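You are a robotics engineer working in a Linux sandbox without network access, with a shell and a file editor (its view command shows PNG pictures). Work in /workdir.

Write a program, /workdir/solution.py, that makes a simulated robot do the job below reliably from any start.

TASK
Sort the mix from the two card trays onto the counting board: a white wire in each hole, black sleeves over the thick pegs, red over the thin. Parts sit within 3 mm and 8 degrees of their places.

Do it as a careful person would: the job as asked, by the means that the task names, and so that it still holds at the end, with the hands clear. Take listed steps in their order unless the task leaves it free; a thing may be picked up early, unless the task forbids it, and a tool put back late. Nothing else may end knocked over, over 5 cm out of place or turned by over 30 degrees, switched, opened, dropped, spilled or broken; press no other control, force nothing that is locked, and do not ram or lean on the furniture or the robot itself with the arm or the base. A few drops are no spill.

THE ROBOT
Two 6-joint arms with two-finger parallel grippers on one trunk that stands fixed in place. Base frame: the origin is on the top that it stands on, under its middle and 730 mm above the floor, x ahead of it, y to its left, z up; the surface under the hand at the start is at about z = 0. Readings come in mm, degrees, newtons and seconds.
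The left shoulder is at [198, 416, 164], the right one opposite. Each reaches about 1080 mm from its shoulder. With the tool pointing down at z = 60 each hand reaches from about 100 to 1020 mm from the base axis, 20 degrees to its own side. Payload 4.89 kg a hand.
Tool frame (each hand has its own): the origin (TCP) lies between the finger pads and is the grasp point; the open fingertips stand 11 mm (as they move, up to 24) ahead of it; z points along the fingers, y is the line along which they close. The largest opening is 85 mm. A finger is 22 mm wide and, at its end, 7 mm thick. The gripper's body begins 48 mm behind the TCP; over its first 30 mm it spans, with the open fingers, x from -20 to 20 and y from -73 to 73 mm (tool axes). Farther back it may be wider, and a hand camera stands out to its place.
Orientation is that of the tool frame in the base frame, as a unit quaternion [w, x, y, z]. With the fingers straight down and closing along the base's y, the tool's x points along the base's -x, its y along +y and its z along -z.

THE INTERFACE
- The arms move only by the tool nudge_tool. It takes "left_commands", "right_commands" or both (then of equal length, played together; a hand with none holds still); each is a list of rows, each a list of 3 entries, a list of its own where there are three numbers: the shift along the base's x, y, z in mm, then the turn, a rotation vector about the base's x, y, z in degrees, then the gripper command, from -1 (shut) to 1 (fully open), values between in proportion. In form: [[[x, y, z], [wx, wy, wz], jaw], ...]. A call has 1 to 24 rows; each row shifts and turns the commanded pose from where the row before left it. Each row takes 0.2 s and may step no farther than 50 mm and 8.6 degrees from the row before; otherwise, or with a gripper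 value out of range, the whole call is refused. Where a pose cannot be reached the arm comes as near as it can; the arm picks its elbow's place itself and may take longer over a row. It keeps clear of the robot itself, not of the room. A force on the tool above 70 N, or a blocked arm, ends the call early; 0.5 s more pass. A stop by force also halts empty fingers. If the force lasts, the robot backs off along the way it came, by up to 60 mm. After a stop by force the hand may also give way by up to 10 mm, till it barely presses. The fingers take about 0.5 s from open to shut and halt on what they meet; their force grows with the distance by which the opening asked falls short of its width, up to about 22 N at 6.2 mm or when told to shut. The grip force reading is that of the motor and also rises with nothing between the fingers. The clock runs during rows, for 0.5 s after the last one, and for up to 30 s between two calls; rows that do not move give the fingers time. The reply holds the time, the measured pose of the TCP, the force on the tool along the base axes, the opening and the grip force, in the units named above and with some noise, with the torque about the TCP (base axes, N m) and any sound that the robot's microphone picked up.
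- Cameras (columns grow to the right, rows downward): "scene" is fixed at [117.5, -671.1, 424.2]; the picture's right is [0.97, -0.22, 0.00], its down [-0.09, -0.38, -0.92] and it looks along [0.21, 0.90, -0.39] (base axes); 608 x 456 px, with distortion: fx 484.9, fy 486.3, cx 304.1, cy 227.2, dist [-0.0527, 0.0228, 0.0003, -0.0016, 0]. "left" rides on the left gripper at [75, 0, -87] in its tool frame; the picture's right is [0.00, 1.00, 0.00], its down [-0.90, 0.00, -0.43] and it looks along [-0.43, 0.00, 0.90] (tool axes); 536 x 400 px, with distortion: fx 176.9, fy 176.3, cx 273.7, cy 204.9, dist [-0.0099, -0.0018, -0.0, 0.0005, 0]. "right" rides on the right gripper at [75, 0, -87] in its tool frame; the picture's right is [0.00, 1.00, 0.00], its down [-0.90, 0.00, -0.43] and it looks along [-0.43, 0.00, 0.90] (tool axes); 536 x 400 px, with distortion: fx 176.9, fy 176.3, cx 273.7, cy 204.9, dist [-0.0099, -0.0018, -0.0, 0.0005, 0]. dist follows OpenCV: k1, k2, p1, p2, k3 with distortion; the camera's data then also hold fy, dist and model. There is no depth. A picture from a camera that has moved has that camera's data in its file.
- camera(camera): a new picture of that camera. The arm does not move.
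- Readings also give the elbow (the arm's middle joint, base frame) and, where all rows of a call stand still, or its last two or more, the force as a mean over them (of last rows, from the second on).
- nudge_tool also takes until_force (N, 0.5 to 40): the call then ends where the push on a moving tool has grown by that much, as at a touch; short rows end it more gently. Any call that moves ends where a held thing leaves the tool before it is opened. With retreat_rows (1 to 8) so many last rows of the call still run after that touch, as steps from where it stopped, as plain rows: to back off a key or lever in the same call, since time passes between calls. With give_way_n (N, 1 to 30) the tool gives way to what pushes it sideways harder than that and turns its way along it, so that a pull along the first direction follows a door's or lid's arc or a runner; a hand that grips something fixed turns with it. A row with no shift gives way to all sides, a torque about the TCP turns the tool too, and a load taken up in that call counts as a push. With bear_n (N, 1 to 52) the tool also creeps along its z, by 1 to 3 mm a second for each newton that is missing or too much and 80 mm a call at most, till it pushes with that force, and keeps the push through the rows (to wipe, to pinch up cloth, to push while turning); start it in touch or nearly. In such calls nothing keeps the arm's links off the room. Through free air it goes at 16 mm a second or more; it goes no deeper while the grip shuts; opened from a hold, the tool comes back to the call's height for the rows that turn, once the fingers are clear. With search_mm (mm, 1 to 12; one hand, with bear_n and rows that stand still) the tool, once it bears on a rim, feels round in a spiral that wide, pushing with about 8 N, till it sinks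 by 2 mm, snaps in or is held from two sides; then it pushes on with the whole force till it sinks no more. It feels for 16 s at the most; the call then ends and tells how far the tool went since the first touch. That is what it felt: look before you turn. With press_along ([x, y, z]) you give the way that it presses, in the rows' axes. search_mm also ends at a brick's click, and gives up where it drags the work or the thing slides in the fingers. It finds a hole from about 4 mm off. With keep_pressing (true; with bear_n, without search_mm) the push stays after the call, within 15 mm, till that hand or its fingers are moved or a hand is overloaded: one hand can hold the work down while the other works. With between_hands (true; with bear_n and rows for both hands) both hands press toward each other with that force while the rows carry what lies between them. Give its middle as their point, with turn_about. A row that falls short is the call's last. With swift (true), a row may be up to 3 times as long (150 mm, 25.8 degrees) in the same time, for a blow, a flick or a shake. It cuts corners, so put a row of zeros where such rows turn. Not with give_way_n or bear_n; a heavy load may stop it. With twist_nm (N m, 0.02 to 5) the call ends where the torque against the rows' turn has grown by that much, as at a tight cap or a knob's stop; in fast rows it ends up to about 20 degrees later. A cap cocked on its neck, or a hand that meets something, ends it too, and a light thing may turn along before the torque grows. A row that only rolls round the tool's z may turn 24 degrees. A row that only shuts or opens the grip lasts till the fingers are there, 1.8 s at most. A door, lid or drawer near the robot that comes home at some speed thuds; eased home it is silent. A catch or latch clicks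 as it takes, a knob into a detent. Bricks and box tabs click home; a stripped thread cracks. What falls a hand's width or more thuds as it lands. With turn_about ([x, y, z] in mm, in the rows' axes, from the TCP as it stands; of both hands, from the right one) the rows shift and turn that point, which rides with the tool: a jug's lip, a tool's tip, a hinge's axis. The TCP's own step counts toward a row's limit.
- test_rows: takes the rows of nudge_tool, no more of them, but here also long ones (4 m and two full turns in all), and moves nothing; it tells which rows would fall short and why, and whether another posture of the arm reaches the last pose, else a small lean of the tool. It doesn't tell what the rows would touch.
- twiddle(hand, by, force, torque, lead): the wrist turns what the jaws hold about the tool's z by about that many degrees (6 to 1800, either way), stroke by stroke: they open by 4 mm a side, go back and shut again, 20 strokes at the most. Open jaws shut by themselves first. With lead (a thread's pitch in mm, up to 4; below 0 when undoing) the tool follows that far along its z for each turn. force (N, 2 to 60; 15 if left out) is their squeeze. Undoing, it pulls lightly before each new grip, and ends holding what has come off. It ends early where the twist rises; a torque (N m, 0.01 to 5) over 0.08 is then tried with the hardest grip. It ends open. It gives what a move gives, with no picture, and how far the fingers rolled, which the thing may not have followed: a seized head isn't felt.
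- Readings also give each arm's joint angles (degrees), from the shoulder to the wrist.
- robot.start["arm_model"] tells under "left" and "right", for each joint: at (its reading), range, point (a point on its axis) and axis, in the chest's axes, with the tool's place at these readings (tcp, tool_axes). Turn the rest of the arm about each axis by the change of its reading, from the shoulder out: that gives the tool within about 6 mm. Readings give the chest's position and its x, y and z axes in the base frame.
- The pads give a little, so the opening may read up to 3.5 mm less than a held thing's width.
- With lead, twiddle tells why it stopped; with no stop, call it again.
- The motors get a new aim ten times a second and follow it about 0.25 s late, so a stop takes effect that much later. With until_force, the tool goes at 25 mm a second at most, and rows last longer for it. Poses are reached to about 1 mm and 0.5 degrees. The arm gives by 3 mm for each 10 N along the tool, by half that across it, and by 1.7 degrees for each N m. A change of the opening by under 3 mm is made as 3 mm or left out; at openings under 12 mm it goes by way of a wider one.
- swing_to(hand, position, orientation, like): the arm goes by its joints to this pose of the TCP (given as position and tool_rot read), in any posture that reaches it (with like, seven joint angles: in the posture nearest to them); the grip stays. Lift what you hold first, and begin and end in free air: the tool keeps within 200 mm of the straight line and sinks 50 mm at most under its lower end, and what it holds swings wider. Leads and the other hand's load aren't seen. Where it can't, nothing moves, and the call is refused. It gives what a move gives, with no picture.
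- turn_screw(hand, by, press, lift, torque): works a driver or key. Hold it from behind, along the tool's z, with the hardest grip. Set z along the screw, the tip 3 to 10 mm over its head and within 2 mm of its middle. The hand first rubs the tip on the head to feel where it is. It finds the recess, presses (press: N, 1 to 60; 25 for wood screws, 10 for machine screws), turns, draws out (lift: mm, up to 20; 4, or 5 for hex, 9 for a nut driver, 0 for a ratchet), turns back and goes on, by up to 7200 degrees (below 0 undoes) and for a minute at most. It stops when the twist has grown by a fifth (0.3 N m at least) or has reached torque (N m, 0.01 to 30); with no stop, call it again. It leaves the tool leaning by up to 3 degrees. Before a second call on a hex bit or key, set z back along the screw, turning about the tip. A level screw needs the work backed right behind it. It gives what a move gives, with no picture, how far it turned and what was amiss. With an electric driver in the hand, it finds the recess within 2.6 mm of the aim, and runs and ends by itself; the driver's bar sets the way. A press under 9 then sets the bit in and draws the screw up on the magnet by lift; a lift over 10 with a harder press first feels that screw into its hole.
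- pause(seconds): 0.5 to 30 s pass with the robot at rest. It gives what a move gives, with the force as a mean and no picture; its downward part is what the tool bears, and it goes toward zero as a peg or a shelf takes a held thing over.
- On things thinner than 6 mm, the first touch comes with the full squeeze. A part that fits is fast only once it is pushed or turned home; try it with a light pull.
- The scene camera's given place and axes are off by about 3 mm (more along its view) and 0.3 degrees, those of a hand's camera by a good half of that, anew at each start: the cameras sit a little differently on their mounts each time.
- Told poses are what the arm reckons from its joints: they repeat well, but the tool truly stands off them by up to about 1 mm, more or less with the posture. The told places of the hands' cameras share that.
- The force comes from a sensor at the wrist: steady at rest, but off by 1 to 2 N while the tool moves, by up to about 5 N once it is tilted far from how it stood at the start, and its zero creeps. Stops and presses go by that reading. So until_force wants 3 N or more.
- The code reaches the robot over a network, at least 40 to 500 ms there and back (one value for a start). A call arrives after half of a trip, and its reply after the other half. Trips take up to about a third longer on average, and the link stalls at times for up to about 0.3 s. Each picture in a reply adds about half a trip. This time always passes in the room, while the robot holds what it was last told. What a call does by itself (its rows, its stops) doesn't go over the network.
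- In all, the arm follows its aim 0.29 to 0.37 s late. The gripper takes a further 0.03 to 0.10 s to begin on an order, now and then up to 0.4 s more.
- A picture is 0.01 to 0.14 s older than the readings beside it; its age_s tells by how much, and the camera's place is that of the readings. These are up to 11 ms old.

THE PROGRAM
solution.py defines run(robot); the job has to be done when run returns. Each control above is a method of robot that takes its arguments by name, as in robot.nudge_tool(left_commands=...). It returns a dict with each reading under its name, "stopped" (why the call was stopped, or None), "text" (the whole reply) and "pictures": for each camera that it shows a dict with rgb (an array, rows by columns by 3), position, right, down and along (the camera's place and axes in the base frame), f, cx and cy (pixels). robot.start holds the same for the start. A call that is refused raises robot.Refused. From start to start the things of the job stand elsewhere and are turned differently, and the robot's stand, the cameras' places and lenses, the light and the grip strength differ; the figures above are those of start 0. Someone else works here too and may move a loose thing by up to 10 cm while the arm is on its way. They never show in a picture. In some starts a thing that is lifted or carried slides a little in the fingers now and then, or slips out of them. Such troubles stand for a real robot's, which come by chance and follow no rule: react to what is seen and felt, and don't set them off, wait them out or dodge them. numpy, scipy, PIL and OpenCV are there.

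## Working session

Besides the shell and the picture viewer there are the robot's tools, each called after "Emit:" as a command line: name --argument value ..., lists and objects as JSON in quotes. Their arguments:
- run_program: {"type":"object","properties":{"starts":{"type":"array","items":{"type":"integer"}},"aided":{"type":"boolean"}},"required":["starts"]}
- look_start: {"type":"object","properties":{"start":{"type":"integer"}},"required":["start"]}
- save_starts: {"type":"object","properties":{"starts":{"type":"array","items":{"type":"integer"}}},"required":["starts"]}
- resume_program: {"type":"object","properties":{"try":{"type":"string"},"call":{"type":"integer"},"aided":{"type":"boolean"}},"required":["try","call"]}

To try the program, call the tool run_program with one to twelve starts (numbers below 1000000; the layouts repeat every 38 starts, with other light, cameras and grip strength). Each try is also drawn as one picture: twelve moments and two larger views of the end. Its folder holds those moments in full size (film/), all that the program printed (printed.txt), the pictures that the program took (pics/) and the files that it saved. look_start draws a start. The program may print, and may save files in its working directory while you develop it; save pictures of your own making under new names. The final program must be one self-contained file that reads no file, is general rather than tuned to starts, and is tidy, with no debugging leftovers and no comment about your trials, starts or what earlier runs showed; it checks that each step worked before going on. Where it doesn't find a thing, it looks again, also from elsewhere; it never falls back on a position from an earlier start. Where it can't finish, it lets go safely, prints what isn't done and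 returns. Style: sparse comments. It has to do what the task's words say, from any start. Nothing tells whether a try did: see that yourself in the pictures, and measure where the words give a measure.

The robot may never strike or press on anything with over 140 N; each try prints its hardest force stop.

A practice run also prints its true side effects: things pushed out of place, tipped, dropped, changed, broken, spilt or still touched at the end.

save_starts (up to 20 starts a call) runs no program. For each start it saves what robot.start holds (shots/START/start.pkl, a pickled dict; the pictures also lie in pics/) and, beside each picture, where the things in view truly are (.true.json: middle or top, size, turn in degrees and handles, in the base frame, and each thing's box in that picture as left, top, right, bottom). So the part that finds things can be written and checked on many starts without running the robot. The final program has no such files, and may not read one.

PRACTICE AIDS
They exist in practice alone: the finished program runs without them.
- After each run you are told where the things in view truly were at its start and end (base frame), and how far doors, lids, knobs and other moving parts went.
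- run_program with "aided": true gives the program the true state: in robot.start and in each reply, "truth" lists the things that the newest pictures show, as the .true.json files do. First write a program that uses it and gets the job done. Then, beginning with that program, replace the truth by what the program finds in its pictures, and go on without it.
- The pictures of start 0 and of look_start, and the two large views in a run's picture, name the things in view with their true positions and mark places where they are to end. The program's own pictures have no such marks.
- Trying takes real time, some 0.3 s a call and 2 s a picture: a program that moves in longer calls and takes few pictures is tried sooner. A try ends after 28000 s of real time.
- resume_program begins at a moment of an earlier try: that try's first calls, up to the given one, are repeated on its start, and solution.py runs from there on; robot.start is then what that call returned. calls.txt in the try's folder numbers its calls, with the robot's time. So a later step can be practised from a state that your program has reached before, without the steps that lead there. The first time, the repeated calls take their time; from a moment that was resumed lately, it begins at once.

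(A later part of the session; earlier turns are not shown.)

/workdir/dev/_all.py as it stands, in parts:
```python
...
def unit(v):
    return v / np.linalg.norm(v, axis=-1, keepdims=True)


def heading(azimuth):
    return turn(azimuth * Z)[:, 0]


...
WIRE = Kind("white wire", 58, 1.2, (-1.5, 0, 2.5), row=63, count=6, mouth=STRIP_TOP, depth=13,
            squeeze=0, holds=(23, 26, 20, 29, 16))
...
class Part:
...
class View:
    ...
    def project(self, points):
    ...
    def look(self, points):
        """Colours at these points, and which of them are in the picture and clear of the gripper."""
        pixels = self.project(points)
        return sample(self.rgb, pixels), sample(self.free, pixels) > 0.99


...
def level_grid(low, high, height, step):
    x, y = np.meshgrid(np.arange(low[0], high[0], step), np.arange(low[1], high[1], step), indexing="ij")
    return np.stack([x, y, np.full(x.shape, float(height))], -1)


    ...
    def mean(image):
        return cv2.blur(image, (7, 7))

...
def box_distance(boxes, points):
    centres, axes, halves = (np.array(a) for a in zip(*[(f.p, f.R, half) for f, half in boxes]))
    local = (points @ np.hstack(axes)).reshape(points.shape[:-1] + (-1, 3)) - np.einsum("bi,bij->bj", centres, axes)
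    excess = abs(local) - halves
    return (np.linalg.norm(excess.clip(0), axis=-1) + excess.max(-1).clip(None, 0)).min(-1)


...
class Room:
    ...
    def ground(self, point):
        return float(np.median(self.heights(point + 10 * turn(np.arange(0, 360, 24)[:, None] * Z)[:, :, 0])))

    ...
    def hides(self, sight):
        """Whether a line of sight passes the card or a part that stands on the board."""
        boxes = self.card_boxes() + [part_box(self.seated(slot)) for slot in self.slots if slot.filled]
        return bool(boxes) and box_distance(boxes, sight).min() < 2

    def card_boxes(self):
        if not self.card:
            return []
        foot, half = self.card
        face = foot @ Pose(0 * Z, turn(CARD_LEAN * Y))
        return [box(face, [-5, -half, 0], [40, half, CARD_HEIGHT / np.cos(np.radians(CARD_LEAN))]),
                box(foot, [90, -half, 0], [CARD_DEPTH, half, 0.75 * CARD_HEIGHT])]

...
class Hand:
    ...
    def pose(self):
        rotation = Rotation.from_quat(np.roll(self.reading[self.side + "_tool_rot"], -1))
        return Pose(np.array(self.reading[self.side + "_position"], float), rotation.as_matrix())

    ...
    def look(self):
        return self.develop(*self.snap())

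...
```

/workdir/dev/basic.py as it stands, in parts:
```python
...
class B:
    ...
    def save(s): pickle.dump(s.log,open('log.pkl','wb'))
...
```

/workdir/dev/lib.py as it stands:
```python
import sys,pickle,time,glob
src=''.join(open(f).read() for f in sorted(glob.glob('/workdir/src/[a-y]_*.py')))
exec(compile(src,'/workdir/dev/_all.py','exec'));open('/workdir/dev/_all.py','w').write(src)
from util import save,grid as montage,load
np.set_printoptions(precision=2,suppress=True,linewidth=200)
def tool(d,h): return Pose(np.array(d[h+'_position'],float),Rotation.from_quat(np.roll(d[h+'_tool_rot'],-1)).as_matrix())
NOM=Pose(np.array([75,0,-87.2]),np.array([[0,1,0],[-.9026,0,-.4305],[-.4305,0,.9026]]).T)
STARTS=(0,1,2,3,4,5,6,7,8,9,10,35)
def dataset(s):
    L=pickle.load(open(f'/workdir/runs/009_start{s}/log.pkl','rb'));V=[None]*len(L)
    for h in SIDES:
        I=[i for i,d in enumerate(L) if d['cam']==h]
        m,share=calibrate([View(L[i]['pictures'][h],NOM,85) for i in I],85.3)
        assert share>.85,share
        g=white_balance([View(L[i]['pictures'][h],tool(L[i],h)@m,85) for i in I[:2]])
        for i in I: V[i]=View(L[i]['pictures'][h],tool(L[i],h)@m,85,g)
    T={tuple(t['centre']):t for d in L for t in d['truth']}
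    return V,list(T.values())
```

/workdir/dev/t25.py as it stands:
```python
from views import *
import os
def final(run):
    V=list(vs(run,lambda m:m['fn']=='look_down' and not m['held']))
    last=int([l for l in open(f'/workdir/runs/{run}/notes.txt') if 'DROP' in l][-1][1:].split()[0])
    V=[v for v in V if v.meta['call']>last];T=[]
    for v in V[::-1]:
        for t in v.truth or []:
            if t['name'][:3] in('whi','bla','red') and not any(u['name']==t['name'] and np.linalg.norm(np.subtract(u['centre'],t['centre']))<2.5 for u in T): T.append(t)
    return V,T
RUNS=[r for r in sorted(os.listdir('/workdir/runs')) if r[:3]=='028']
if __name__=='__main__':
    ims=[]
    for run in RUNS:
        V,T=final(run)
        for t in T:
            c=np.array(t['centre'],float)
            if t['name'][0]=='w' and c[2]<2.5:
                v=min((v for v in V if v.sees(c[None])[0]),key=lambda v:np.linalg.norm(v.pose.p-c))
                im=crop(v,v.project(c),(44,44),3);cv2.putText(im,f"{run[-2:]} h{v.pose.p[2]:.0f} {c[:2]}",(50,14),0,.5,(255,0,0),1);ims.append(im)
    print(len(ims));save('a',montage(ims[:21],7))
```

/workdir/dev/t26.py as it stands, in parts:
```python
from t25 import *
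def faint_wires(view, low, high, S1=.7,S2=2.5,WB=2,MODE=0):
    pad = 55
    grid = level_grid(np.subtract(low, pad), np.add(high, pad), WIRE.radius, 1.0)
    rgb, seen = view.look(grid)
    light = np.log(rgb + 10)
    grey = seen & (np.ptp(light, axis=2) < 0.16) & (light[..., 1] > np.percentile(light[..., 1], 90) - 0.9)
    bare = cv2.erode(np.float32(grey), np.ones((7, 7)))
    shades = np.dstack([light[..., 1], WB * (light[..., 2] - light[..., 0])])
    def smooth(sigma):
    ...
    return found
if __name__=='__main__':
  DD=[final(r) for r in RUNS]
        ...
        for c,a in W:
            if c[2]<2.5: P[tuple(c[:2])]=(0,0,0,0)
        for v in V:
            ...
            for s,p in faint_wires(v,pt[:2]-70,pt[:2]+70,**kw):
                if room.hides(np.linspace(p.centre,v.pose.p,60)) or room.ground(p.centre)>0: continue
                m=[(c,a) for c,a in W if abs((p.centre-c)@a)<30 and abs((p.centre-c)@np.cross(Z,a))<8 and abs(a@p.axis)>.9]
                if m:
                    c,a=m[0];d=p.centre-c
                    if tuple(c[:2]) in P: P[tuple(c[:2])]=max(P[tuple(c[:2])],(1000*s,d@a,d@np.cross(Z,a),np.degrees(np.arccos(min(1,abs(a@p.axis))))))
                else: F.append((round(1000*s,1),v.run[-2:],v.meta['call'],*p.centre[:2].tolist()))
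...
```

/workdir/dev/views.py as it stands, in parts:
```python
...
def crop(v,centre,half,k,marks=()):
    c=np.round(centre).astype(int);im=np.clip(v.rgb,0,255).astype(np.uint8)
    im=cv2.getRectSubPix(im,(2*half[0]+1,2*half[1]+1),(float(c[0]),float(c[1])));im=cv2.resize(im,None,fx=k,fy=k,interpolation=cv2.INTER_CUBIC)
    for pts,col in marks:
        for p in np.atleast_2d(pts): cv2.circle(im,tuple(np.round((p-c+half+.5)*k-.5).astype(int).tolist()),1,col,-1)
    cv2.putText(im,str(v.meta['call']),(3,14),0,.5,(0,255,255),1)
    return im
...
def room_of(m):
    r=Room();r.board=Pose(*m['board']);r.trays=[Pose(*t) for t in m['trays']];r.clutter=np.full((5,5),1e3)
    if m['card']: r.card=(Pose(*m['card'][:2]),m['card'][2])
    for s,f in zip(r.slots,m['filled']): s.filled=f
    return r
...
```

```bash
cd /workdir/dev; python3 - <<'E'
s=open('t26.py').read()
s=s.replace("m=[(c,a) for c,a in W if abs((p.centre-c)@a)<30 and abs((p.centre-c)@np.cross(Z,a))<8 and abs(a@p.axis)>.9]","m=[(c,p.axis) for c,a in W if abs((p.centre-c)@p.axis)<30 and abs((p.centre-c)@np.cross(Z,p.axis))<6]")
s=s.replace(",np.degrees(np.arccos(min(1,abs(a@p.axis))))","").replace("(0,0,0,0)","(0,0,0)")
open('t26.py','w').write(s)
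E
(python3 t26.py "[dict(),dict(MODE=2,WB=0)]" > /tmp/o1 &  python3 t26.py "[dict(MODE=3)]" >/tmp/o2; wait); cat /tmp/o1 /tmp/o2
```

```text
{} 118 0.83
[[  0.   0.   0.   0.  14.  15.  19.  21.  29.  29.  30.  31.  36.  42.  46.  46.  55.  78.  83.]
 [  0.   0.   0.   0.   6.   3. -13.  -0.   5.  -0.  -1.  -2.  -1.   5.  -3.  -3.   2.  -1.   1.]
 [  0.   0.   0.   0.   1.  -2.   1.   1.  -3.   0.  -1.   1.  -0.  -1.  -3.  -1.   1.  -1.  -1.]]
false [56.1, 48.8, 42.3, 39.2, 33.5, 31.8, 30.7, 30.3, 28.5, 27.1, 25.0, 24.8, 24.7, 24.4, 24.3, 24.1]
[('05', 212), ('04', 215), ('00', 179), ('05', 221), ('04', 213), ('05', 221)]
{'MODE': 2, 'WB': 0} 118 0.83
[[ 0.  0.  0.  0. 12. 13. 14. 20. 25. 25. 29. 32. 35. 35. 46. 47. 54. 76. 82.]
 [ 0.  0.  0.  0.  2. -1.  6. -9.  6. -1.  5. -2. -1.  7. -2. -3.  2. -2.  0.]
 [ 0.  0.  0.  0. -2.  0.  1.  1. -0. -1. -2.  1. -0. -1. -1. -3.  1. -0. -1.]]
false [54.0, 46.1, 38.6, 37.4, 32.0, 31.4, 30.8, 30.7, 27.3, 26.5, 25.4, 24.6, 24.5, 24.4, 22.3, 22.1]
[('05', 212), ('04', 215), ('05', 221), ('00', 179), ('06', 221), ('04', 213)]
{'MODE': 3} 118 1.59
[[  0.   0.   0.   0.   0.   0.  13.  15.  17.  26.  28.  28.  32.  38.  44.  45.  52.  78.  79.]
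 [  0.   0.   0.   0.   0.   0.   2. -10.  -1.  -5.   3.  -3.  -1.   3.  -2.  -4.   0.   1.  -1.]
 [  0.   0.   0.   0.   0.   0.  -1.   1.   2.   2.  -2.   1.  -1.  -1.  -1.  -2.   1.  -1.  -1.]]
false [44.8, 43.0, 42.5, 42.3, 37.7, 36.6, 36.4, 33.2, 31.5, 30.4, 28.7, 27.6, 26.7, 25.6, 24.4, 24.1]
[('05', 221), ('04', 215), ('05', 221), ('05', 212), ('06', 221), ('04', 213)]
```

```bash
cd /workdir/dev; cat > m.py <<'E'
from t26 import *
ims=[]
for r,c in [('05', 212), ('04', 215), ('05', 221), ('00', 179), ('06', 221), ('04', 213),('00',215),('00',205),('01',218),('04',206)]:
    v=next(vs('028_start90'+r,lambda m:m['call']==c));room=room_of(v.meta);pt=v.tool.p-55*unit(-v.tool.R[:,0]*[1,1,0]);marks=[]
    for s,p in faint_wires(v,pt[:2]-70,pt[:2]+70,MODE=2,WB=0):
        bad=room.hides(np.linspace(p.centre,v.pose.p,60)) or room.ground(p.centre)>0
        marks.append((v.project(p.centre+np.outer(np.linspace(-29,29,2+int(s*200)),p.axis)),(0,0,255) if bad else (255,0,0)))
    ims.append(crop(v,v.project(pt*[1,1,0]),(95,95),2,marks))
save('a',montage(ims,5))
E
python3 m.py
```

```text
(no output)
```

View /workdir/v/a.png

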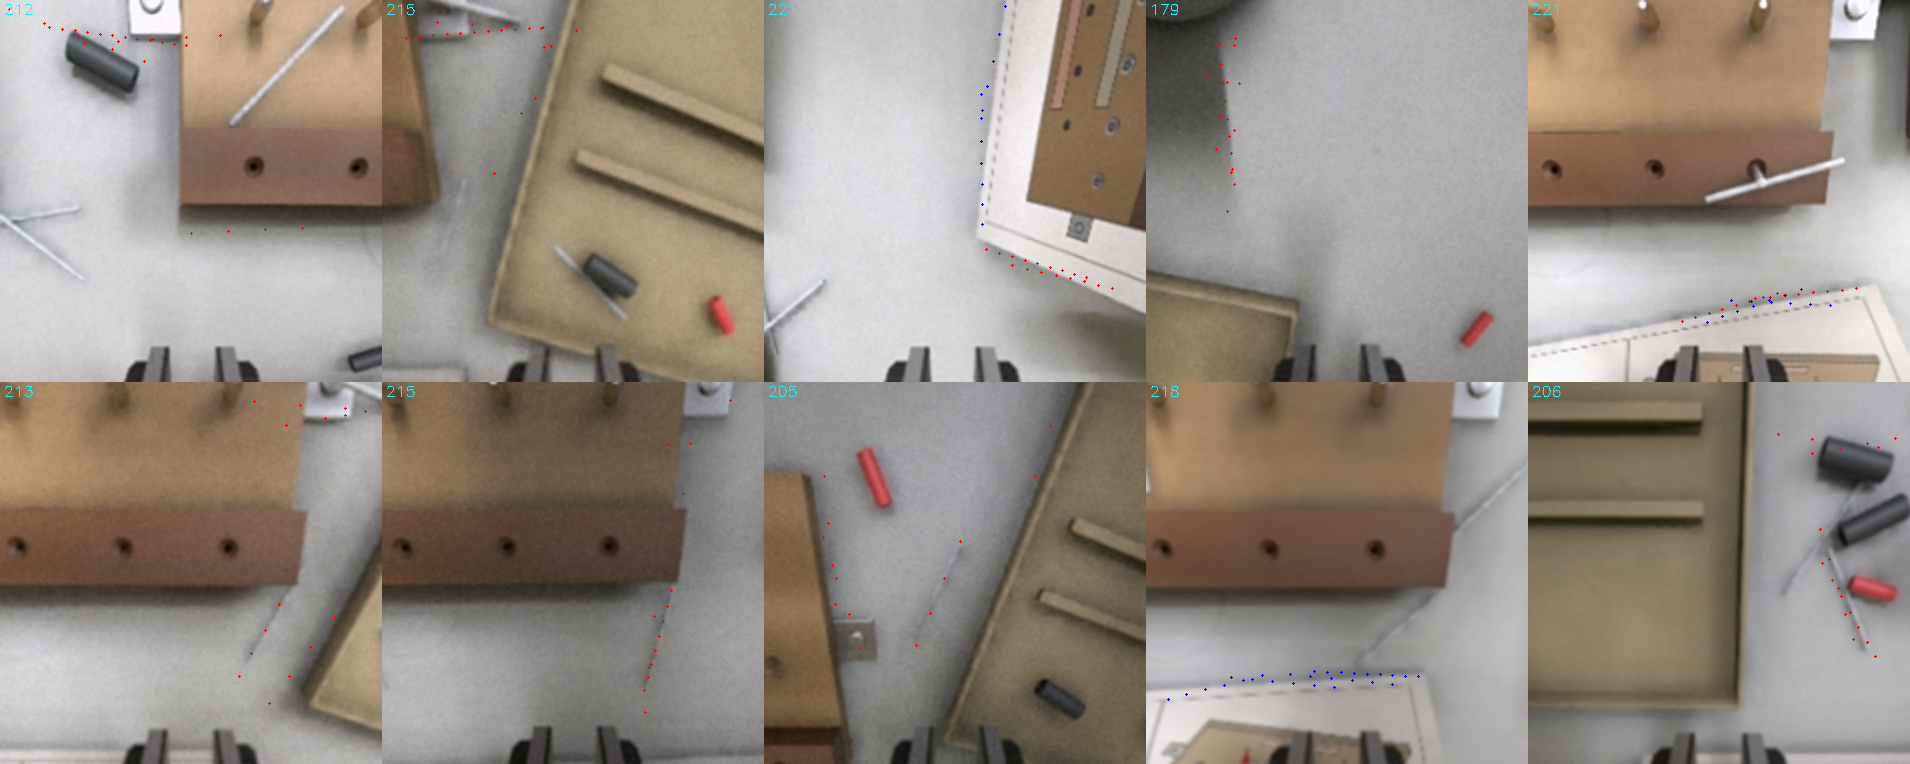

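```bash
cd /workdir/dev; python3 - <<'E'
s=open('t26.py').read()
a=s.index('def faint_wires');b=s.index("if __name__")
new='''def faint_wires(view, low, high, S1=.7,K=11,WB=2,MODE=0,CL=.04,E=5):
    pad = 50
    grid = level_grid(np.subtract(low, pad), np.add(high, pad), WIRE.radius, 1.0)
    rgb, seen = view.look(grid)
    light = np.log(cv2.GaussianBlur(rgb, (0, 0), S1) + 10)
    ground = ndimage.median_filter(light, (K, K, 1))
    bare = seen & (np.ptp(ground, axis=2) < 0.16) & (ground[..., 1] > np.percentile(ground[..., 1], 90) - 0.9)
    bare = cv2.erode(np.float32(bare), np.ones((E, E)))
    d=light-ground
    fine = np.dstack([d[..., 1].clip(-CL,CL), (WB * (d[..., 2] - d[..., 0])).clip(-CL,CL)])*bare[...,None]
    best = np.zeros(np.subtract(bare.shape, 2 * pad)); azimuths = np.zeros_like(best)
    for azimuth in range(0, 180, 3):
        way = heading(azimuth)[:2]
        k = np.zeros((15, 15), np.float32)
        np.add.at(k, tuple((7 + np.outer(np.linspace(-7, 7, 50), way)).round().astype(int).T), 1 / 50)
        lines = cv2.filter2D(fine, -1, k)
        def at(along):
            i, j = (along * way).round().astype(int) + pad
            return lines[i:i + best.shape[0], j:j + best.shape[1]]
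        if MODE==0:
            lines = np.sqrt(cv2.blur((lines**2).sum(2),(3,3)).clip(0))
            inside = np.sort([at(s) for s in (-21, -7, 7, 21)],axis=0)
            score = inside[:3].mean(0)*.5+.5*inside[0] - np.maximum(at(-39), at(39))
        else:
            ins=np.array([at(s) for s in (-21, -7, 7, 21)]);m=ins.mean(0);n=np.sqrt(cv2.blur((m*m).sum(2),(3,3))+1e-8)
            pr=lambda x:cv2.blur((x*m).sum(2),(3,3))/n
            inside=np.sort([pr(x) for x in ins],axis=0)
            score = inside[:3].mean(0)*.5+.5*inside[0] - np.maximum(pr(at(-39)), pr(at(39))).clip(0)
        azimuths[score > best] = azimuth; best = np.maximum(best, score)
    found = []
    while best.max() > 0.002 and len(found) < 8:
        i, j = np.unravel_index(best.argmax(), best.shape)
        found.append((best.max(),Part(WIRE,grid[i + pad, j + pad], heading(azimuths[i, j]))))
        cv2.circle(best, (int(j), int(i)), 14, 0, -1)
    return found
'''
s=s[:a]+new+s[b:]
s=s.replace("if room.hides(np.linspace(p.centre,v.pose.p,60)) or","if box_distance(room.card_boxes(),np.linspace(p.centre,v.pose.p,60)).min()<12 or")
open('t26.py','w').write(s)
E
(python3 t26.py "[dict(),dict(WB=0,MODE=1)]" > /tmp/o1 &  python3 t26.py "[dict(MODE=1),dict(MODE=1,WB=3,CL=.03,S1=1)]" >/tmp/o2; wait); cat /tmp/o1 /tmp/o2
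```

```text
{} 118 0.52
[[  0.  16.  17.  19.  21.  23.  23.  26.  27.  30.  30.  32.  32.  33.  36.  39.  40.  41.  44.]
 [  0. -10.   2.  -1.   4.   5.  -1. -14.   1.  -2.   5.  -1.  -4.  -4.   4.  -0.   1.  -1.  -1.]
 [  0.   4.  -2.  -0.   0.  -1.   2.  -0.  -1.  -2.  -1.  -2.   1.  -0.  -0.   3.  -3.   0.  -1.]]
false [42.1, 40.0, 39.5, 36.6, 35.2, 35.0, 33.5, 33.3, 32.9, 32.4, 31.4, 31.1, 31.0, 30.7, 30.6, 30.5]
[('02', 221), ('05', 206), ('05', 218), ('01', 208), ('01', 208), ('05', 206)]
{'WB': 0, 'MODE': 1} 118 0.61
[[  0.   0.   0.  11.  16.  18.  18.  21.  25.  29.  29.  29.  32.  34.  35.  37.  39.  39.  39.]
 [  0.   0.   0.   9.  -1.   5. -24. -12.  16.  -1.  -2.  -2.   6.  -3.  -3.   1.  -1.  -2.  -1.]
 [  0.   0.   0.   2.   3.  -2.  -2.   2.  -4.  -3.  -2.  -3.  -2.   2.   2.  -3.   2.  -2.  -2.]]
false [31.5, 30.3, 29.6, 28.5, 28.3, 26.9, 24.6, 24.5, 23.9, 23.1, 22.6, 22.0, 22.0, 21.7, 21.6, 21.4]
[('05', 218), ('02', 221), ('02', 209), ('06', 214), ('06', 202), ('06', 211)]
{'MODE': 1} 118 0.6
[[  0.   0.   0.  18.  21.  25.  25.  27.  29.  31.  34.  35.  37.  37.  40.  41.  42.  43.  43.]
 [  0.   0.   0.   3. -11.  15. -24.   1.  -1.  -2.  -2.  -4.  -4.   4.  -0.  -1.  -1.   1.   0.]
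 [  0.   0.   0.  -2.   3.  -3.  -2.   0.  -2.  -2.   1.  -0.   1.  -3.  -2.   2.  -1.   0.  -2.]]
false [43.6, 40.1, 35.8, 35.7, 34.3, 33.0, 32.7, 32.4, 32.4, 31.5, 30.7, 30.4, 29.9, 29.7, 29.6, 29.6]
[('05', 218), ('02', 221), ('06', 211), ('05', 206), ('05', 206), ('01', 208)]
{'MODE': 1, 'WB': 3, 'CL': 0.03, 'S1': 1} 118 0.6
[[ 0.  0. 15. 16. 20. 21. 21. 21. 24. 26. 27. 30. 31. 31. 33. 34. 34. 34. 36.]
 [ 0.  0.  3. -8. 15.  1. -3. -4.  1. -2. -3. -1. -4. -4.  4. -0. -1.  1.  1.]
 [ 0.  0. -2.  2. -3.  1. -1. -1.  0. -3.  2. -1.  1. -4. -3.  3. -1.  0. -3.]]
false [34.7, 31.0, 28.4, 27.8, 27.7, 27.2, 27.0, 26.4, 25.7, 25.3, 25.3, 25.1, 25.0, 24.5, 24.4, 24.3]
[('05', 218), ('02', 221), ('05', 206), ('06', 211), ('05', 194), ('06', 214)]
```

```bash
cd /workdir/dev; cat > m.py <<'E'
from t26 import *
ims=[]
for r,c in [('02', 221), ('05', 206), ('05', 218), ('01', 208),('06', 211), ('05', 194), ('06', 214),('02', 209),('06',202),('00',215)]:
    v=next(vs('028_start90'+r,lambda m:m['call']==c));room=room_of(v.meta);pt=v.tool.p-55*unit(-v.tool.R[:,0]*[1,1,0]);marks=[]
    for s,p in faint_wires(v,pt[:2]-70,pt[:2]+70,MODE=0):
        bad=box_distance(room.card_boxes(),np.linspace(p.centre,v.pose.p,60)).min()<12 or room.ground(p.centre)>0
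        if s>.018: marks.append((v.project(p.centre+np.outer(np.linspace(-29,29,int(s*300)),p.axis)),(0,0,255) if bad else (255,0,0)))
    ims.append(crop(v,v.project(pt*[1,1,0]),(95,95),2,marks))
save('a',montage(ims,5))
E
python3 m.py
```

```text
(no output)
```

View /workdir/v/a.png

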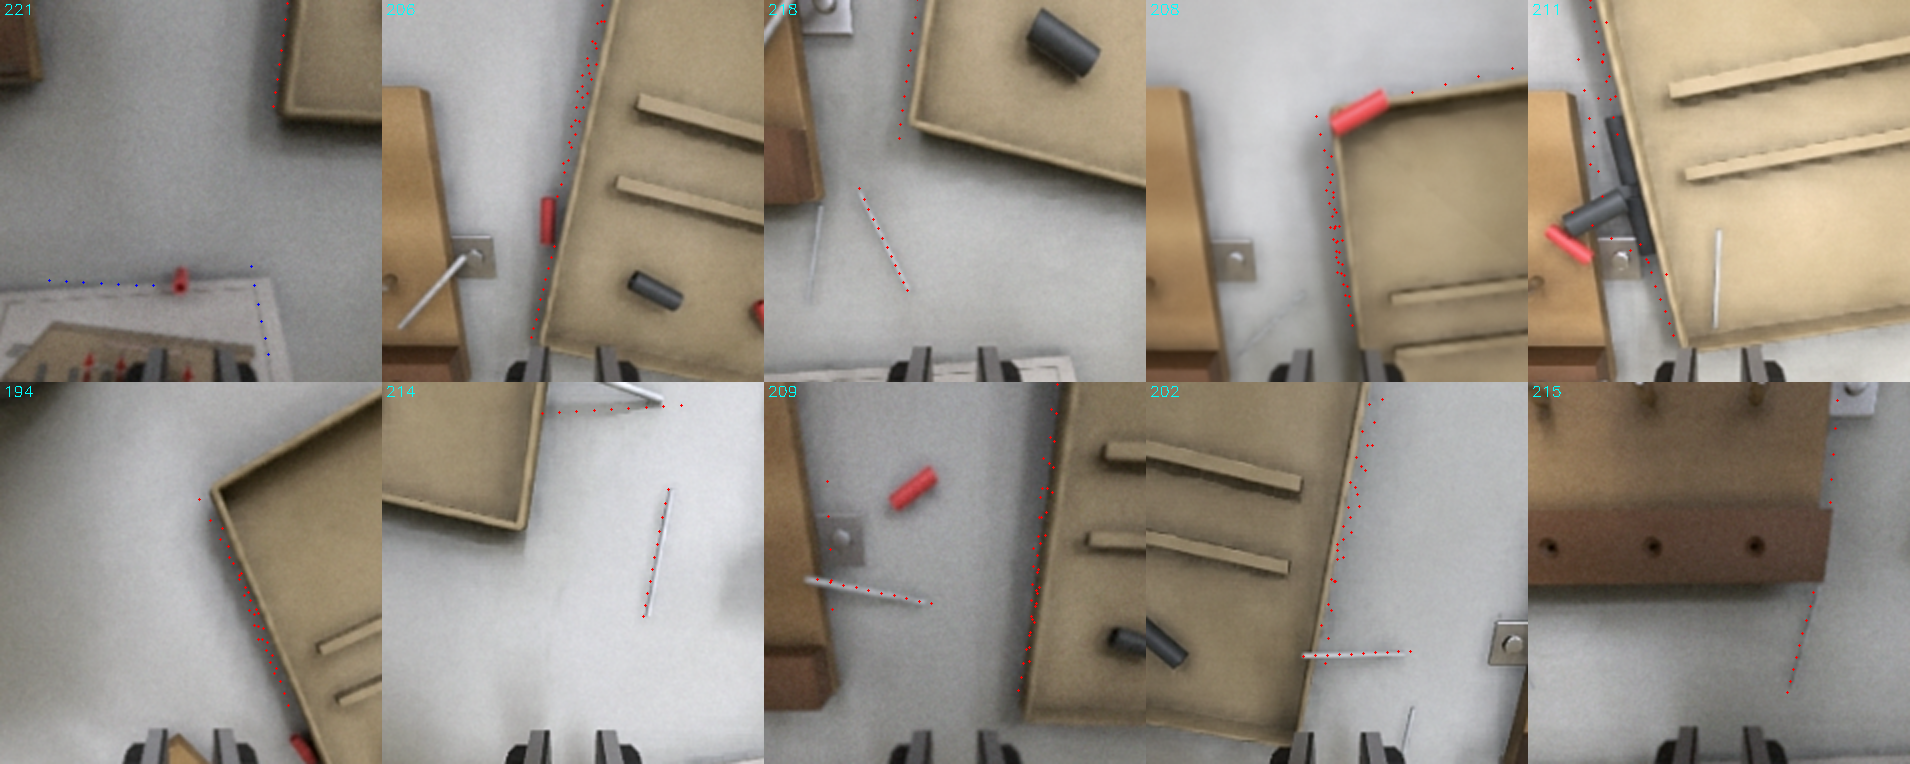

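```bash
cd /workdir/dev; (python3 t26.py "[dict(E=9),dict(E=9,WB=0)]" > /tmp/o1 &  python3 t26.py "[dict(E=13),dict(E=11,CL=.1)]" >/tmp/o2; wait); cat /tmp/o1 /tmp/o2; cat t9.py
```

```text
{'E': 9} 118 0.55
[[  0.  17.  18.  19.  19.  20.  21.  21.  21.  28.  31.  32.  33.  34.  34.  39.  40.  41.  44.]
 [  0.   2. -10. -12.  -2.  -3.  -9.   3.   2.  -3.  -5.  -1.  -4.  -3.   6.  -0.   1.  -1.  -1.]
 [  0.  -2.   1.   2.   1.  -3.   0.   0.   1.  -0.   1.  -2.  -0.   2.  -2.   3.  -3.   0.  -1.]]
false [28.1, 25.5, 24.2, 23.6, 23.6, 22.3, 22.2, 20.9, 20.5, 20.4, 20.1, 20.1, 20.1, 20.0, 19.9, 19.4]
[('06', 214), ('00', 217), ('05', 197), ('04', 194), ('02', 221), ('05', 197)]
{'E': 9, 'WB': 0} 118 0.55
[[  0.   0.  14.  14.  15.  17.  19.  19.  19.  21.  26.  29.  30.  33.  33.  35.  35.  37.  38.]
 [  0.   0.   1.  -2.  -2.   5.  -9.  -3. -12.  -1.   0.   6.  -5.  -3.  -1.  -1.   1.  -1.   1.]
 [  0.   0.   2.   2.   1.  -2.   0.  -3.   2.  -1.  -2.  -2.   1.   2.  -3.  -2.  -2.   2.  -3.]]
false [25.2, 24.1, 21.0, 20.7, 19.1, 18.9, 18.6, 18.2, 17.1, 16.4, 16.3, 16.0, 15.6, 15.1, 14.9, 14.7]
[('06', 202), ('06', 214), ('06', 211), ('04', 197), ('05', 197), ('05', 200)]
{'E': 13} 118 0.56
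[[  0.  12.  16.  17.  17.  19.  19.  21.  21.  29.  30.  32.  34.  34.  34.  39.  40.  41.  44.]
 [  0.  -4.  10. -10.   2.  -5.  -1.   2.   3.  -3.  -6.  -1.   1.   6.  -3.  -0.   1.  -1.  -1.]
 [  0.  -4.  -1.   1.  -2.  -1.  -0.  -0.   0.  -0.   2.  -2.  -1.  -2.   2.   3.  -3.   0.  -1.]]
false [25.6, 20.6, 20.6, 20.5, 19.1, 18.2, 18.1, 17.6, 17.1, 16.6, 16.2, 15.7, 15.7, 15.6, 15.1, 14.5]
[('06', 214), ('05', 200), ('04', 197), ('05', 197), ('01', 199), ('05', 200)]
{'E': 11, 'CL': 0.1} 118 0.55
[[  0.   0.   0.  23.  25.  26.  27.  29.  32.  32.  43.  56.  58.  58.  66.  74.  81.  91.  94.]
 [  0.   0.   0.   4.   2.  -5.   1.  18. -12.  -3.   1.   6.  -4.  -4.  -2.  -2.  -1.   1.   0.]
 [  0.   0.   0.  -1.  -1.  -3.   1.  -0.   2.  -0.   0.   1.   1.   2.  -3.  -1.   2.  -2.  -2.]]
false [48.5, 43.0, 39.1, 39.0, 35.1, 33.9, 33.8, 32.8, 32.6, 31.6, 31.0, 29.1, 28.7, 26.6, 25.7, 25.0]
[('05', 197), ('06', 214), ('05', 200), ('01', 199), ('00', 217), ('05', 197)]
from lib import *
# offline reach check over all layouts
ref={'left':[(WIRE,288,544,23),(WIRE,296,480,177),(WIRE,311,416,17),(BLACK,374,426,85),(BLACK,352,556,120),(BLACK,227,503,68),(RED,239,426,133),(RED,365,493,60)],
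'right':[(WIRE,311,-95,152),(WIRE,284,-220,8),(WIRE,300,-160,171),(BLACK,372,-130,43),(BLACK,220,-211,69),(BLACK,233,-144,102),(RED,248,-78,60),(RED,356,-207,128)]}
tr0={'left':flat(298.5,479,9.7),'right':flat(300.4,-156,-11.8)}
yaw0={'left':-150,'right':7}
class Fake:
    def __init__(s,st): s.start=st
def build(s):
    st,T=load(s);job=Job(Fake(st));room=job.room
    room.board=flat(334.5,160,-45) if s%38 in (6,35) else flat(374.5,200,0);room.clutter=np.full((5,5),1e3)
    for side in SIDES:
        best=None
        ts=[t for t in T if t['name'][:5] in('black','red p','white') and (t['centre'][1]>200)==(side=='left')]
        sl=[t for t in ts if t['name'][0]!='w']
        if not sl: continue
        dy=sl[0]['yaw']-yaw0[side];R=turn(dy*Z)
        for k,x,y,a in ref[side]:
            if k.name[:3]!=sl[0]['name'][:3]: continue
            M=Pose(np.array([*sl[0]['centre'][:2],0])-R@[x,y,0],R)
            e=sum(min(np.linalg.norm(M([r[1],r[2],0])[:2]-t['centre'][:2]) for r in ref[side] if r[0].name[:3]==t['name'][:3]) for t in ts)
            if best is None or e<best[0]: best=(e,M)
        M=best[1];room.trays.append(M@tr0[side])
        for k,x,y,a in ref[side]: room.loose.append(Part(k,M([x,y,(12 if k is WIRE else 4)+k.radius]),M.R@heading(a)))
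    for h in job.hands: put(h,h.home)
    return job
def put(h,p):
    h.reading[h.side+'_position']=p.p;h.reading[h.side+'_tool_rot']=np.roll(Rotation.from_matrix(p.R).as_quat(),1);h.reading[h.side+'_gripper_width']=12
def fake_travel(h,goal,rest=0):
    r=h.room.route(h,h.pose,goal,12,h.load)
    if r is None: o.append('NOROUTE-'+sys._getframe(1).f_code.co_name)
    put(h,goal);return len(r[0]) if r else 0
Hand.travel=fake_travel
if __name__=='__main__':
  for s in eval(sys.argv[1]):
    job=build(s);room=job.room;P=job.planner;o=[];t0=time.time();verbose=len(sys.argv)>2
    for kind in KINDS:
        while room.vacant(kind):
            t1=time.time();plan=P.choose(kind)
            if plan is None: break
            g,laid=plan;h=g.hand;h.other.go_home()
            part=g.part;tag=f'{kind.name[0]}{part.centre[:2].round().astype(int).tolist()}'
            pose=P.grasp_pose(g);h.travel(P.viewpoint(g));put(h,pose.moved(40*Z));room.loose.remove(part);h.load=g.load(pose)
            if laid:
                h.travel(P.grasp_pose(laid).moved(40*Z));room.loose.append(laid.part);h.load=None
                o.append(f'{tag}{h.side[0]}{g.lean}=>{laid.part.centre[:2].round().astype(int).tolist()}({time.time()-t1:.0f}s)');continue
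            pl=P.placing(h,h.load,h.pose)
            if pl is None: o.append(tag+'NOPL');h.load=None;continue
            n=h.travel(P.hover_pose(pl[0],h.load,pl[1]));pl[0].filled=True
            put(h,P.retreat(P.place_pose(room.board,pl[0],h.load,pl[1],P.release_height(pl[0],h.load)))[-1]);h.load=None
            if verbose: o.append(f'{tag}{g.hand.side[0]}{g.lean},{g.twist}>{pl[0].y:.0f},{pl[1]}({n})')
        for part in [p for p in room.loose if p.kind is kind]:
            o.append(f'{kind.name[0]}{part.centre[:2].round().astype(int).tolist()}LEFT')
    for h in job.hands: h.go_home()
    print(s,len(room.trays),' '.join(o),round(time.time()-t0),flush=True)
```

```bash
cd /workdir; ls; ls src dev; wc -l src/*.py; cat dev/build.sh
```

```text
__pycache__
dev
pics
runs
shots
solution.py
src
start0
v
dev:
_all.py
basic.py
build.sh
bundle.py
cal0.pkl
calls.py
cards.pkl
drops.py
e1.py
ed.py
ext.py
flip.py
good_final_a.py
kin0.py
lib.py
m.py
m1.py
m2.py
m3.py
m4.py
mkprobe.py
poses.pkl
quant.py
selfc.py
show.py
solution_debug_017.py
src_017
t1.py
t10.py
t11.py
t12.py
t13.py
t14.py
t15.py
t16.py
t17.py
t18.py
t19.py
t2.py
t20.py
t21.py
t22.py
t23.py
t24.py
t25.py
t26.py
t3.py
t4.py
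t5.py
t6.py
t7.py
t8.py
t9.py
track.py
util.py
views.py

src:
a_geometry.py
b_things.py
c_vision.py
d_room.py
e_hand.py
f_job.py
z_debug.py
  151 src/a_geometry.py
   49 src/b_things.py
  456 src/c_vision.py
  245 src/d_room.py
  166 src/e_hand.py
  519 src/f_job.py
  161 src/z_debug.py
 1747 total
#!/bin/sh
# build.sh [final]
cd /workdir
if [ "$1" = final ]; then cat src/[a-y]_*.py > solution.py; else cat src/[a-z]_*.py > solution.py; fi
python -m py_compile solution.py && wc -l solution.py
```

```bash
cd /workdir; cat src/a_geometry.py src/b_things.py
```

```text
"""Sort wires and sleeves from two card trays onto the counting board."""
from contextlib import suppress
from dataclasses import dataclass, replace
from itertools import islice, product

import cv2
import numpy as np
from scipy import ndimage
from scipy.optimize import least_squares
from scipy.spatial.transform import Rotation
from scipy.special import ndtr

X, Y, Z = np.eye(3)
SIDES = ("left", "right")


def turn(vector):
    return Rotation.from_rotvec(vector, degrees=True).as_matrix()


def turn_between(old, new):
    return Rotation.from_matrix(new @ np.swapaxes(old, -1, -2)).as_rotvec(degrees=True)


def unit(v):
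    return v / np.linalg.norm(v, axis=-1, keepdims=True)


def heading(azimuth):
    return turn(azimuth * Z)[:, 0]


def azimuth_of(v):
    return np.degrees(np.arctan2(v[1], v[0]))


def leaning(azimuth, lean):
    """Tool axes with the fingers leaning toward azimuth; lean > 0 puts the camera underneath."""
    return turn(azimuth * Z) @ turn(-lean * Y) @ np.diag([-1.0, 1.0, -1.0])


@dataclass
class Pose:
    p: np.ndarray
    R: np.ndarray

    def __call__(self, points):
        return np.asarray(points, float) @ self.R.T + self.p

    def local(self, points):
        return (np.asarray(points, float) - self.p) @ self.R

    def moved(self, shift):
        return Pose(self.p + shift, self.R)

    def __matmul__(self, other):
        return Pose(self(other.p), self.R @ other.R)

    def inverse(self):
        return Pose(-self.p @ self.R, self.R.T)

    def nudged(self, change):
        """Shifted by change[:3] and turned about its own origin by change[3:]."""
        return Pose(self.p + change[:3], turn(change[3:]) @ self.R)


def flat(x, y, yaw, z=0.0):
    return Pose(np.array([x, y, z], float), turn(yaw * Z))


# ---------------------------------------------------------------- arm model

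SHOULDER = np.array([60.0, -420.0, 164.0])
MIRROR = {"right": np.array([1.0, 1.0, 1.0]), "left": np.array([1.0, -1.0, 1.0])}
UPPER_ARM, FOREARM, WRIST_SIDE, WRIST_LINK, HAND = 425.0, 392.0, 134.0, 100.0, 242.0
JOINT_RANGE = np.radians([[-160, -50, 15, -55, 20, -171], [160, 100, 157.5, 235, 160, 171]])
PAD_CORNERS = np.array([[11.0, 0, 24], [-11, 0, 24], [-11, 0, -13]])


def inverse(side, pose):
    """Joint angles (elbow up) of a tool pose, or None if it is out of reach."""
    m = MIRROR[side]
    x, z = pose.R[:, 0] * m, pose.R[:, 2] * m
    wrist = pose.p * m - HAND * z - SHOULDER
    radius = np.hypot(*wrist[:2])
    if radius <= WRIST_SIDE:
        return None
    pan = np.arctan2(wrist[1], wrist[0]) - np.arcsin(WRIST_SIDE / radius)
    out, across = np.array([[np.cos(pan), np.sin(pan), 0], [-np.sin(pan), np.cos(pan), 0]])
    pitch = np.arctan2(-z @ out, -z[2])
    link = out * np.cos(pitch) - Z * np.sin(pitch)
    a, b = (wrist - WRIST_LINK * link) @ np.array([out, Z]).T
    cosine = (a * a + b * b - UPPER_ARM**2 - FOREARM**2) / (2 * UPPER_ARM * FOREARM)
    if abs(cosine) >= 1:
        return None
    elbow = np.arccos(cosine)
    lift = np.arctan2(a, b) - np.arctan2(FOREARM * np.sin(elbow), UPPER_ARM + FOREARM * cosine)
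    roll = np.arctan2(-x @ np.cross(z, link), -x @ link)
    return np.array([pan, lift, elbow, lift + elbow - pitch, np.arccos(z @ across), roll])


def in_range(q):
    return q is not None and bool(np.all((q > JOINT_RANGE[0]) & (q < JOINT_RANGE[1])))


def forward(side, q):
    """For rows of joint angles: tool places, tool axes and the centres of the arm's spheres."""
    q = np.atleast_2d(q).T[..., None]
    out = np.cos(q[0]) * X + np.sin(q[0]) * Y
    across = np.cos(q[0]) * Y - np.sin(q[0]) * X
    pitch = q[1] + q[2] - q[3]
    shoulder = SHOULDER + 0 * out
    elbow = shoulder + UPPER_ARM * (np.sin(q[1]) * out + np.cos(q[1]) * Z)
    end = elbow + FOREARM * (np.sin(q[1] + q[2]) * out + np.cos(q[1] + q[2]) * Z)
    link = np.cos(pitch) * out - np.sin(pitch) * Z
    z = np.cos(q[4]) * across - np.sin(q[4]) * (np.cos(pitch) * Z + np.sin(pitch) * out)
    x = -np.cos(q[5]) * link - np.sin(q[5]) * np.cross(z, link)
    bend = end + WRIST_SIDE * across
    wrist = bend + WRIST_LINK * link
    tubes = [(shoulder - 140 * Z, shoulder + 20 * Z),
             (shoulder + 38 * across, shoulder + 158 * across),
             (shoulder + 138 * across, elbow + 138 * across),
             (elbow + 27 * across, elbow + 147 * across),
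             (elbow + 7 * across, end + 7 * across),
             (end - 13 * across, bend),
             (bend - 10 * link, wrist + 10 * link),
             (wrist - 20 * z, wrist + 110 * z)]
    m = MIRROR[side]
    centres = np.concatenate([np.linspace(a, b, n, axis=1) for (a, b), n in zip(tubes, TUBE_COUNTS)], 1)
    return (wrist + HAND * z) * m, np.stack([x * m, np.cross(z * m, x * m), z * m], -1), centres * m


TUBE_COUNTS = [5, 4, 12, 4, 14, 5, 5, 6]
TUBE_RADII = np.repeat([65.0, 60, 52, 56, 40, 41, 41, 41], TUBE_COUNTS)
TUBE_MARGINS = np.repeat([15.0, 15, 18, 18, 32, 26, 10, 10], TUBE_COUNTS)
TUBE = np.repeat(np.arange(8), TUBE_COUNTS)


def hand_spheres(width):
    """Spheres (x, y, z, radius) that cover the nearly shut gripper and its camera, in tool axes."""
    half = width / 2
    finger = [(x, half + y, z, 0.5) for y in (0.5, 6.5) for x, z in
              [(x, 23.5) for x in np.linspace(-10.5, 10.5, 8)]
              + [(x, z) for x in (-10.5, 10.5) for z in (20, 16, 11, 5, -2, -10)]]
    finger += [(x, half + 9, z, 4) for x in (-7, 0, 7) for z in (16, 10, 3, -5)]
    finger += [(x, half + y, -20, 9) for x in (-6, 6) for y in (9, 22)]
    finger += [(x, half + 10, z, 9) for x in (-11, 11) for z in (-36, -50, -65, -80)]
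    finger += [(0, y, z, 14) for y, z in ((half + 28, -34), (half / 2 + 38, -47), (half / 2 + 48, -62), (40, -80))]
    body = [(0, 0, -70, 22), (0, 0, -105, 40), (-42, -9, -95, 17), (-42, 9, -95, 17), (-42, 0, -110, 22),
            (82, 0, -98, 22), (60, 0, -112, 12), (45, 0, -122, 12)]
    return np.array(finger + [(x, -y, z, r) for x, y, z, r in finger] + body, float)


# ---------------------------------------------------------------- the things

BOARD_HALF, BOARD_TOP, STRIP_FRONT, STRIP_TOP = np.array([77.0, 135.0]), 14.0, 49.0, 34.0
LABELS = [(-66.0, -52.0), (-14.0, 0.0)]
TRAY_HALF, TRAY_FLOOR, TRAY_RIM = np.array([108.0, 117.5]), 4.0, 20.0
RAIL_OFFSET, RAIL_HALF, RAIL_TOP = 17.0, np.array([3.0, 100.0]), 12.0
CARD_WIDTH, CARD_DEPTH, CARD_HEIGHT, CARD_LEAN = 420.0, 193.0, 265.0, 28.0


@dataclass(frozen=True)
class Kind:
    name: str
    length: float
    radius: float
    tint: tuple     # colour weights under which it stands out from card and wood
    row: float      # of its places, in board axes
    count: int
    mouth: float    # height of the hole's rim or the peg's tip
    depth: float    # how far past that to put it before letting go
    squeeze: float  # opening to ask for when holding it
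    holds: tuple    # distances from its upper end at which to take it

    @property
    def opening(self):
        return 2 * self.radius + 8.5


WIRE = Kind("white wire", 58, 1.2, (-1.5, 0, 2.5), row=63, count=6, mouth=STRIP_TOP, depth=13,
            squeeze=0, holds=(23, 26, 20, 29, 16))
BLACK = Kind("black sleeve", 29, 5.75, (-1.2, 0, 0.6), row=9, count=6, mouth=34.5, depth=9, squeeze=10, holds=(9,))
RED = Kind("red sleeve", 23, 3.75, (1, -1.6, 0.6), row=-41, count=4, mouth=30, depth=9, squeeze=0, holds=(5,))
KINDS = (WIRE, BLACK, RED)


@dataclass(eq=False)
class Part:
    kind: Kind
    centre: np.ndarray
    axis: np.ndarray

    @property
    def tip(self):
        return self.centre + self.axis * self.kind.length / 2

    @property
    def standing(self):
        return abs(self.axis[2]) > 0.9
```

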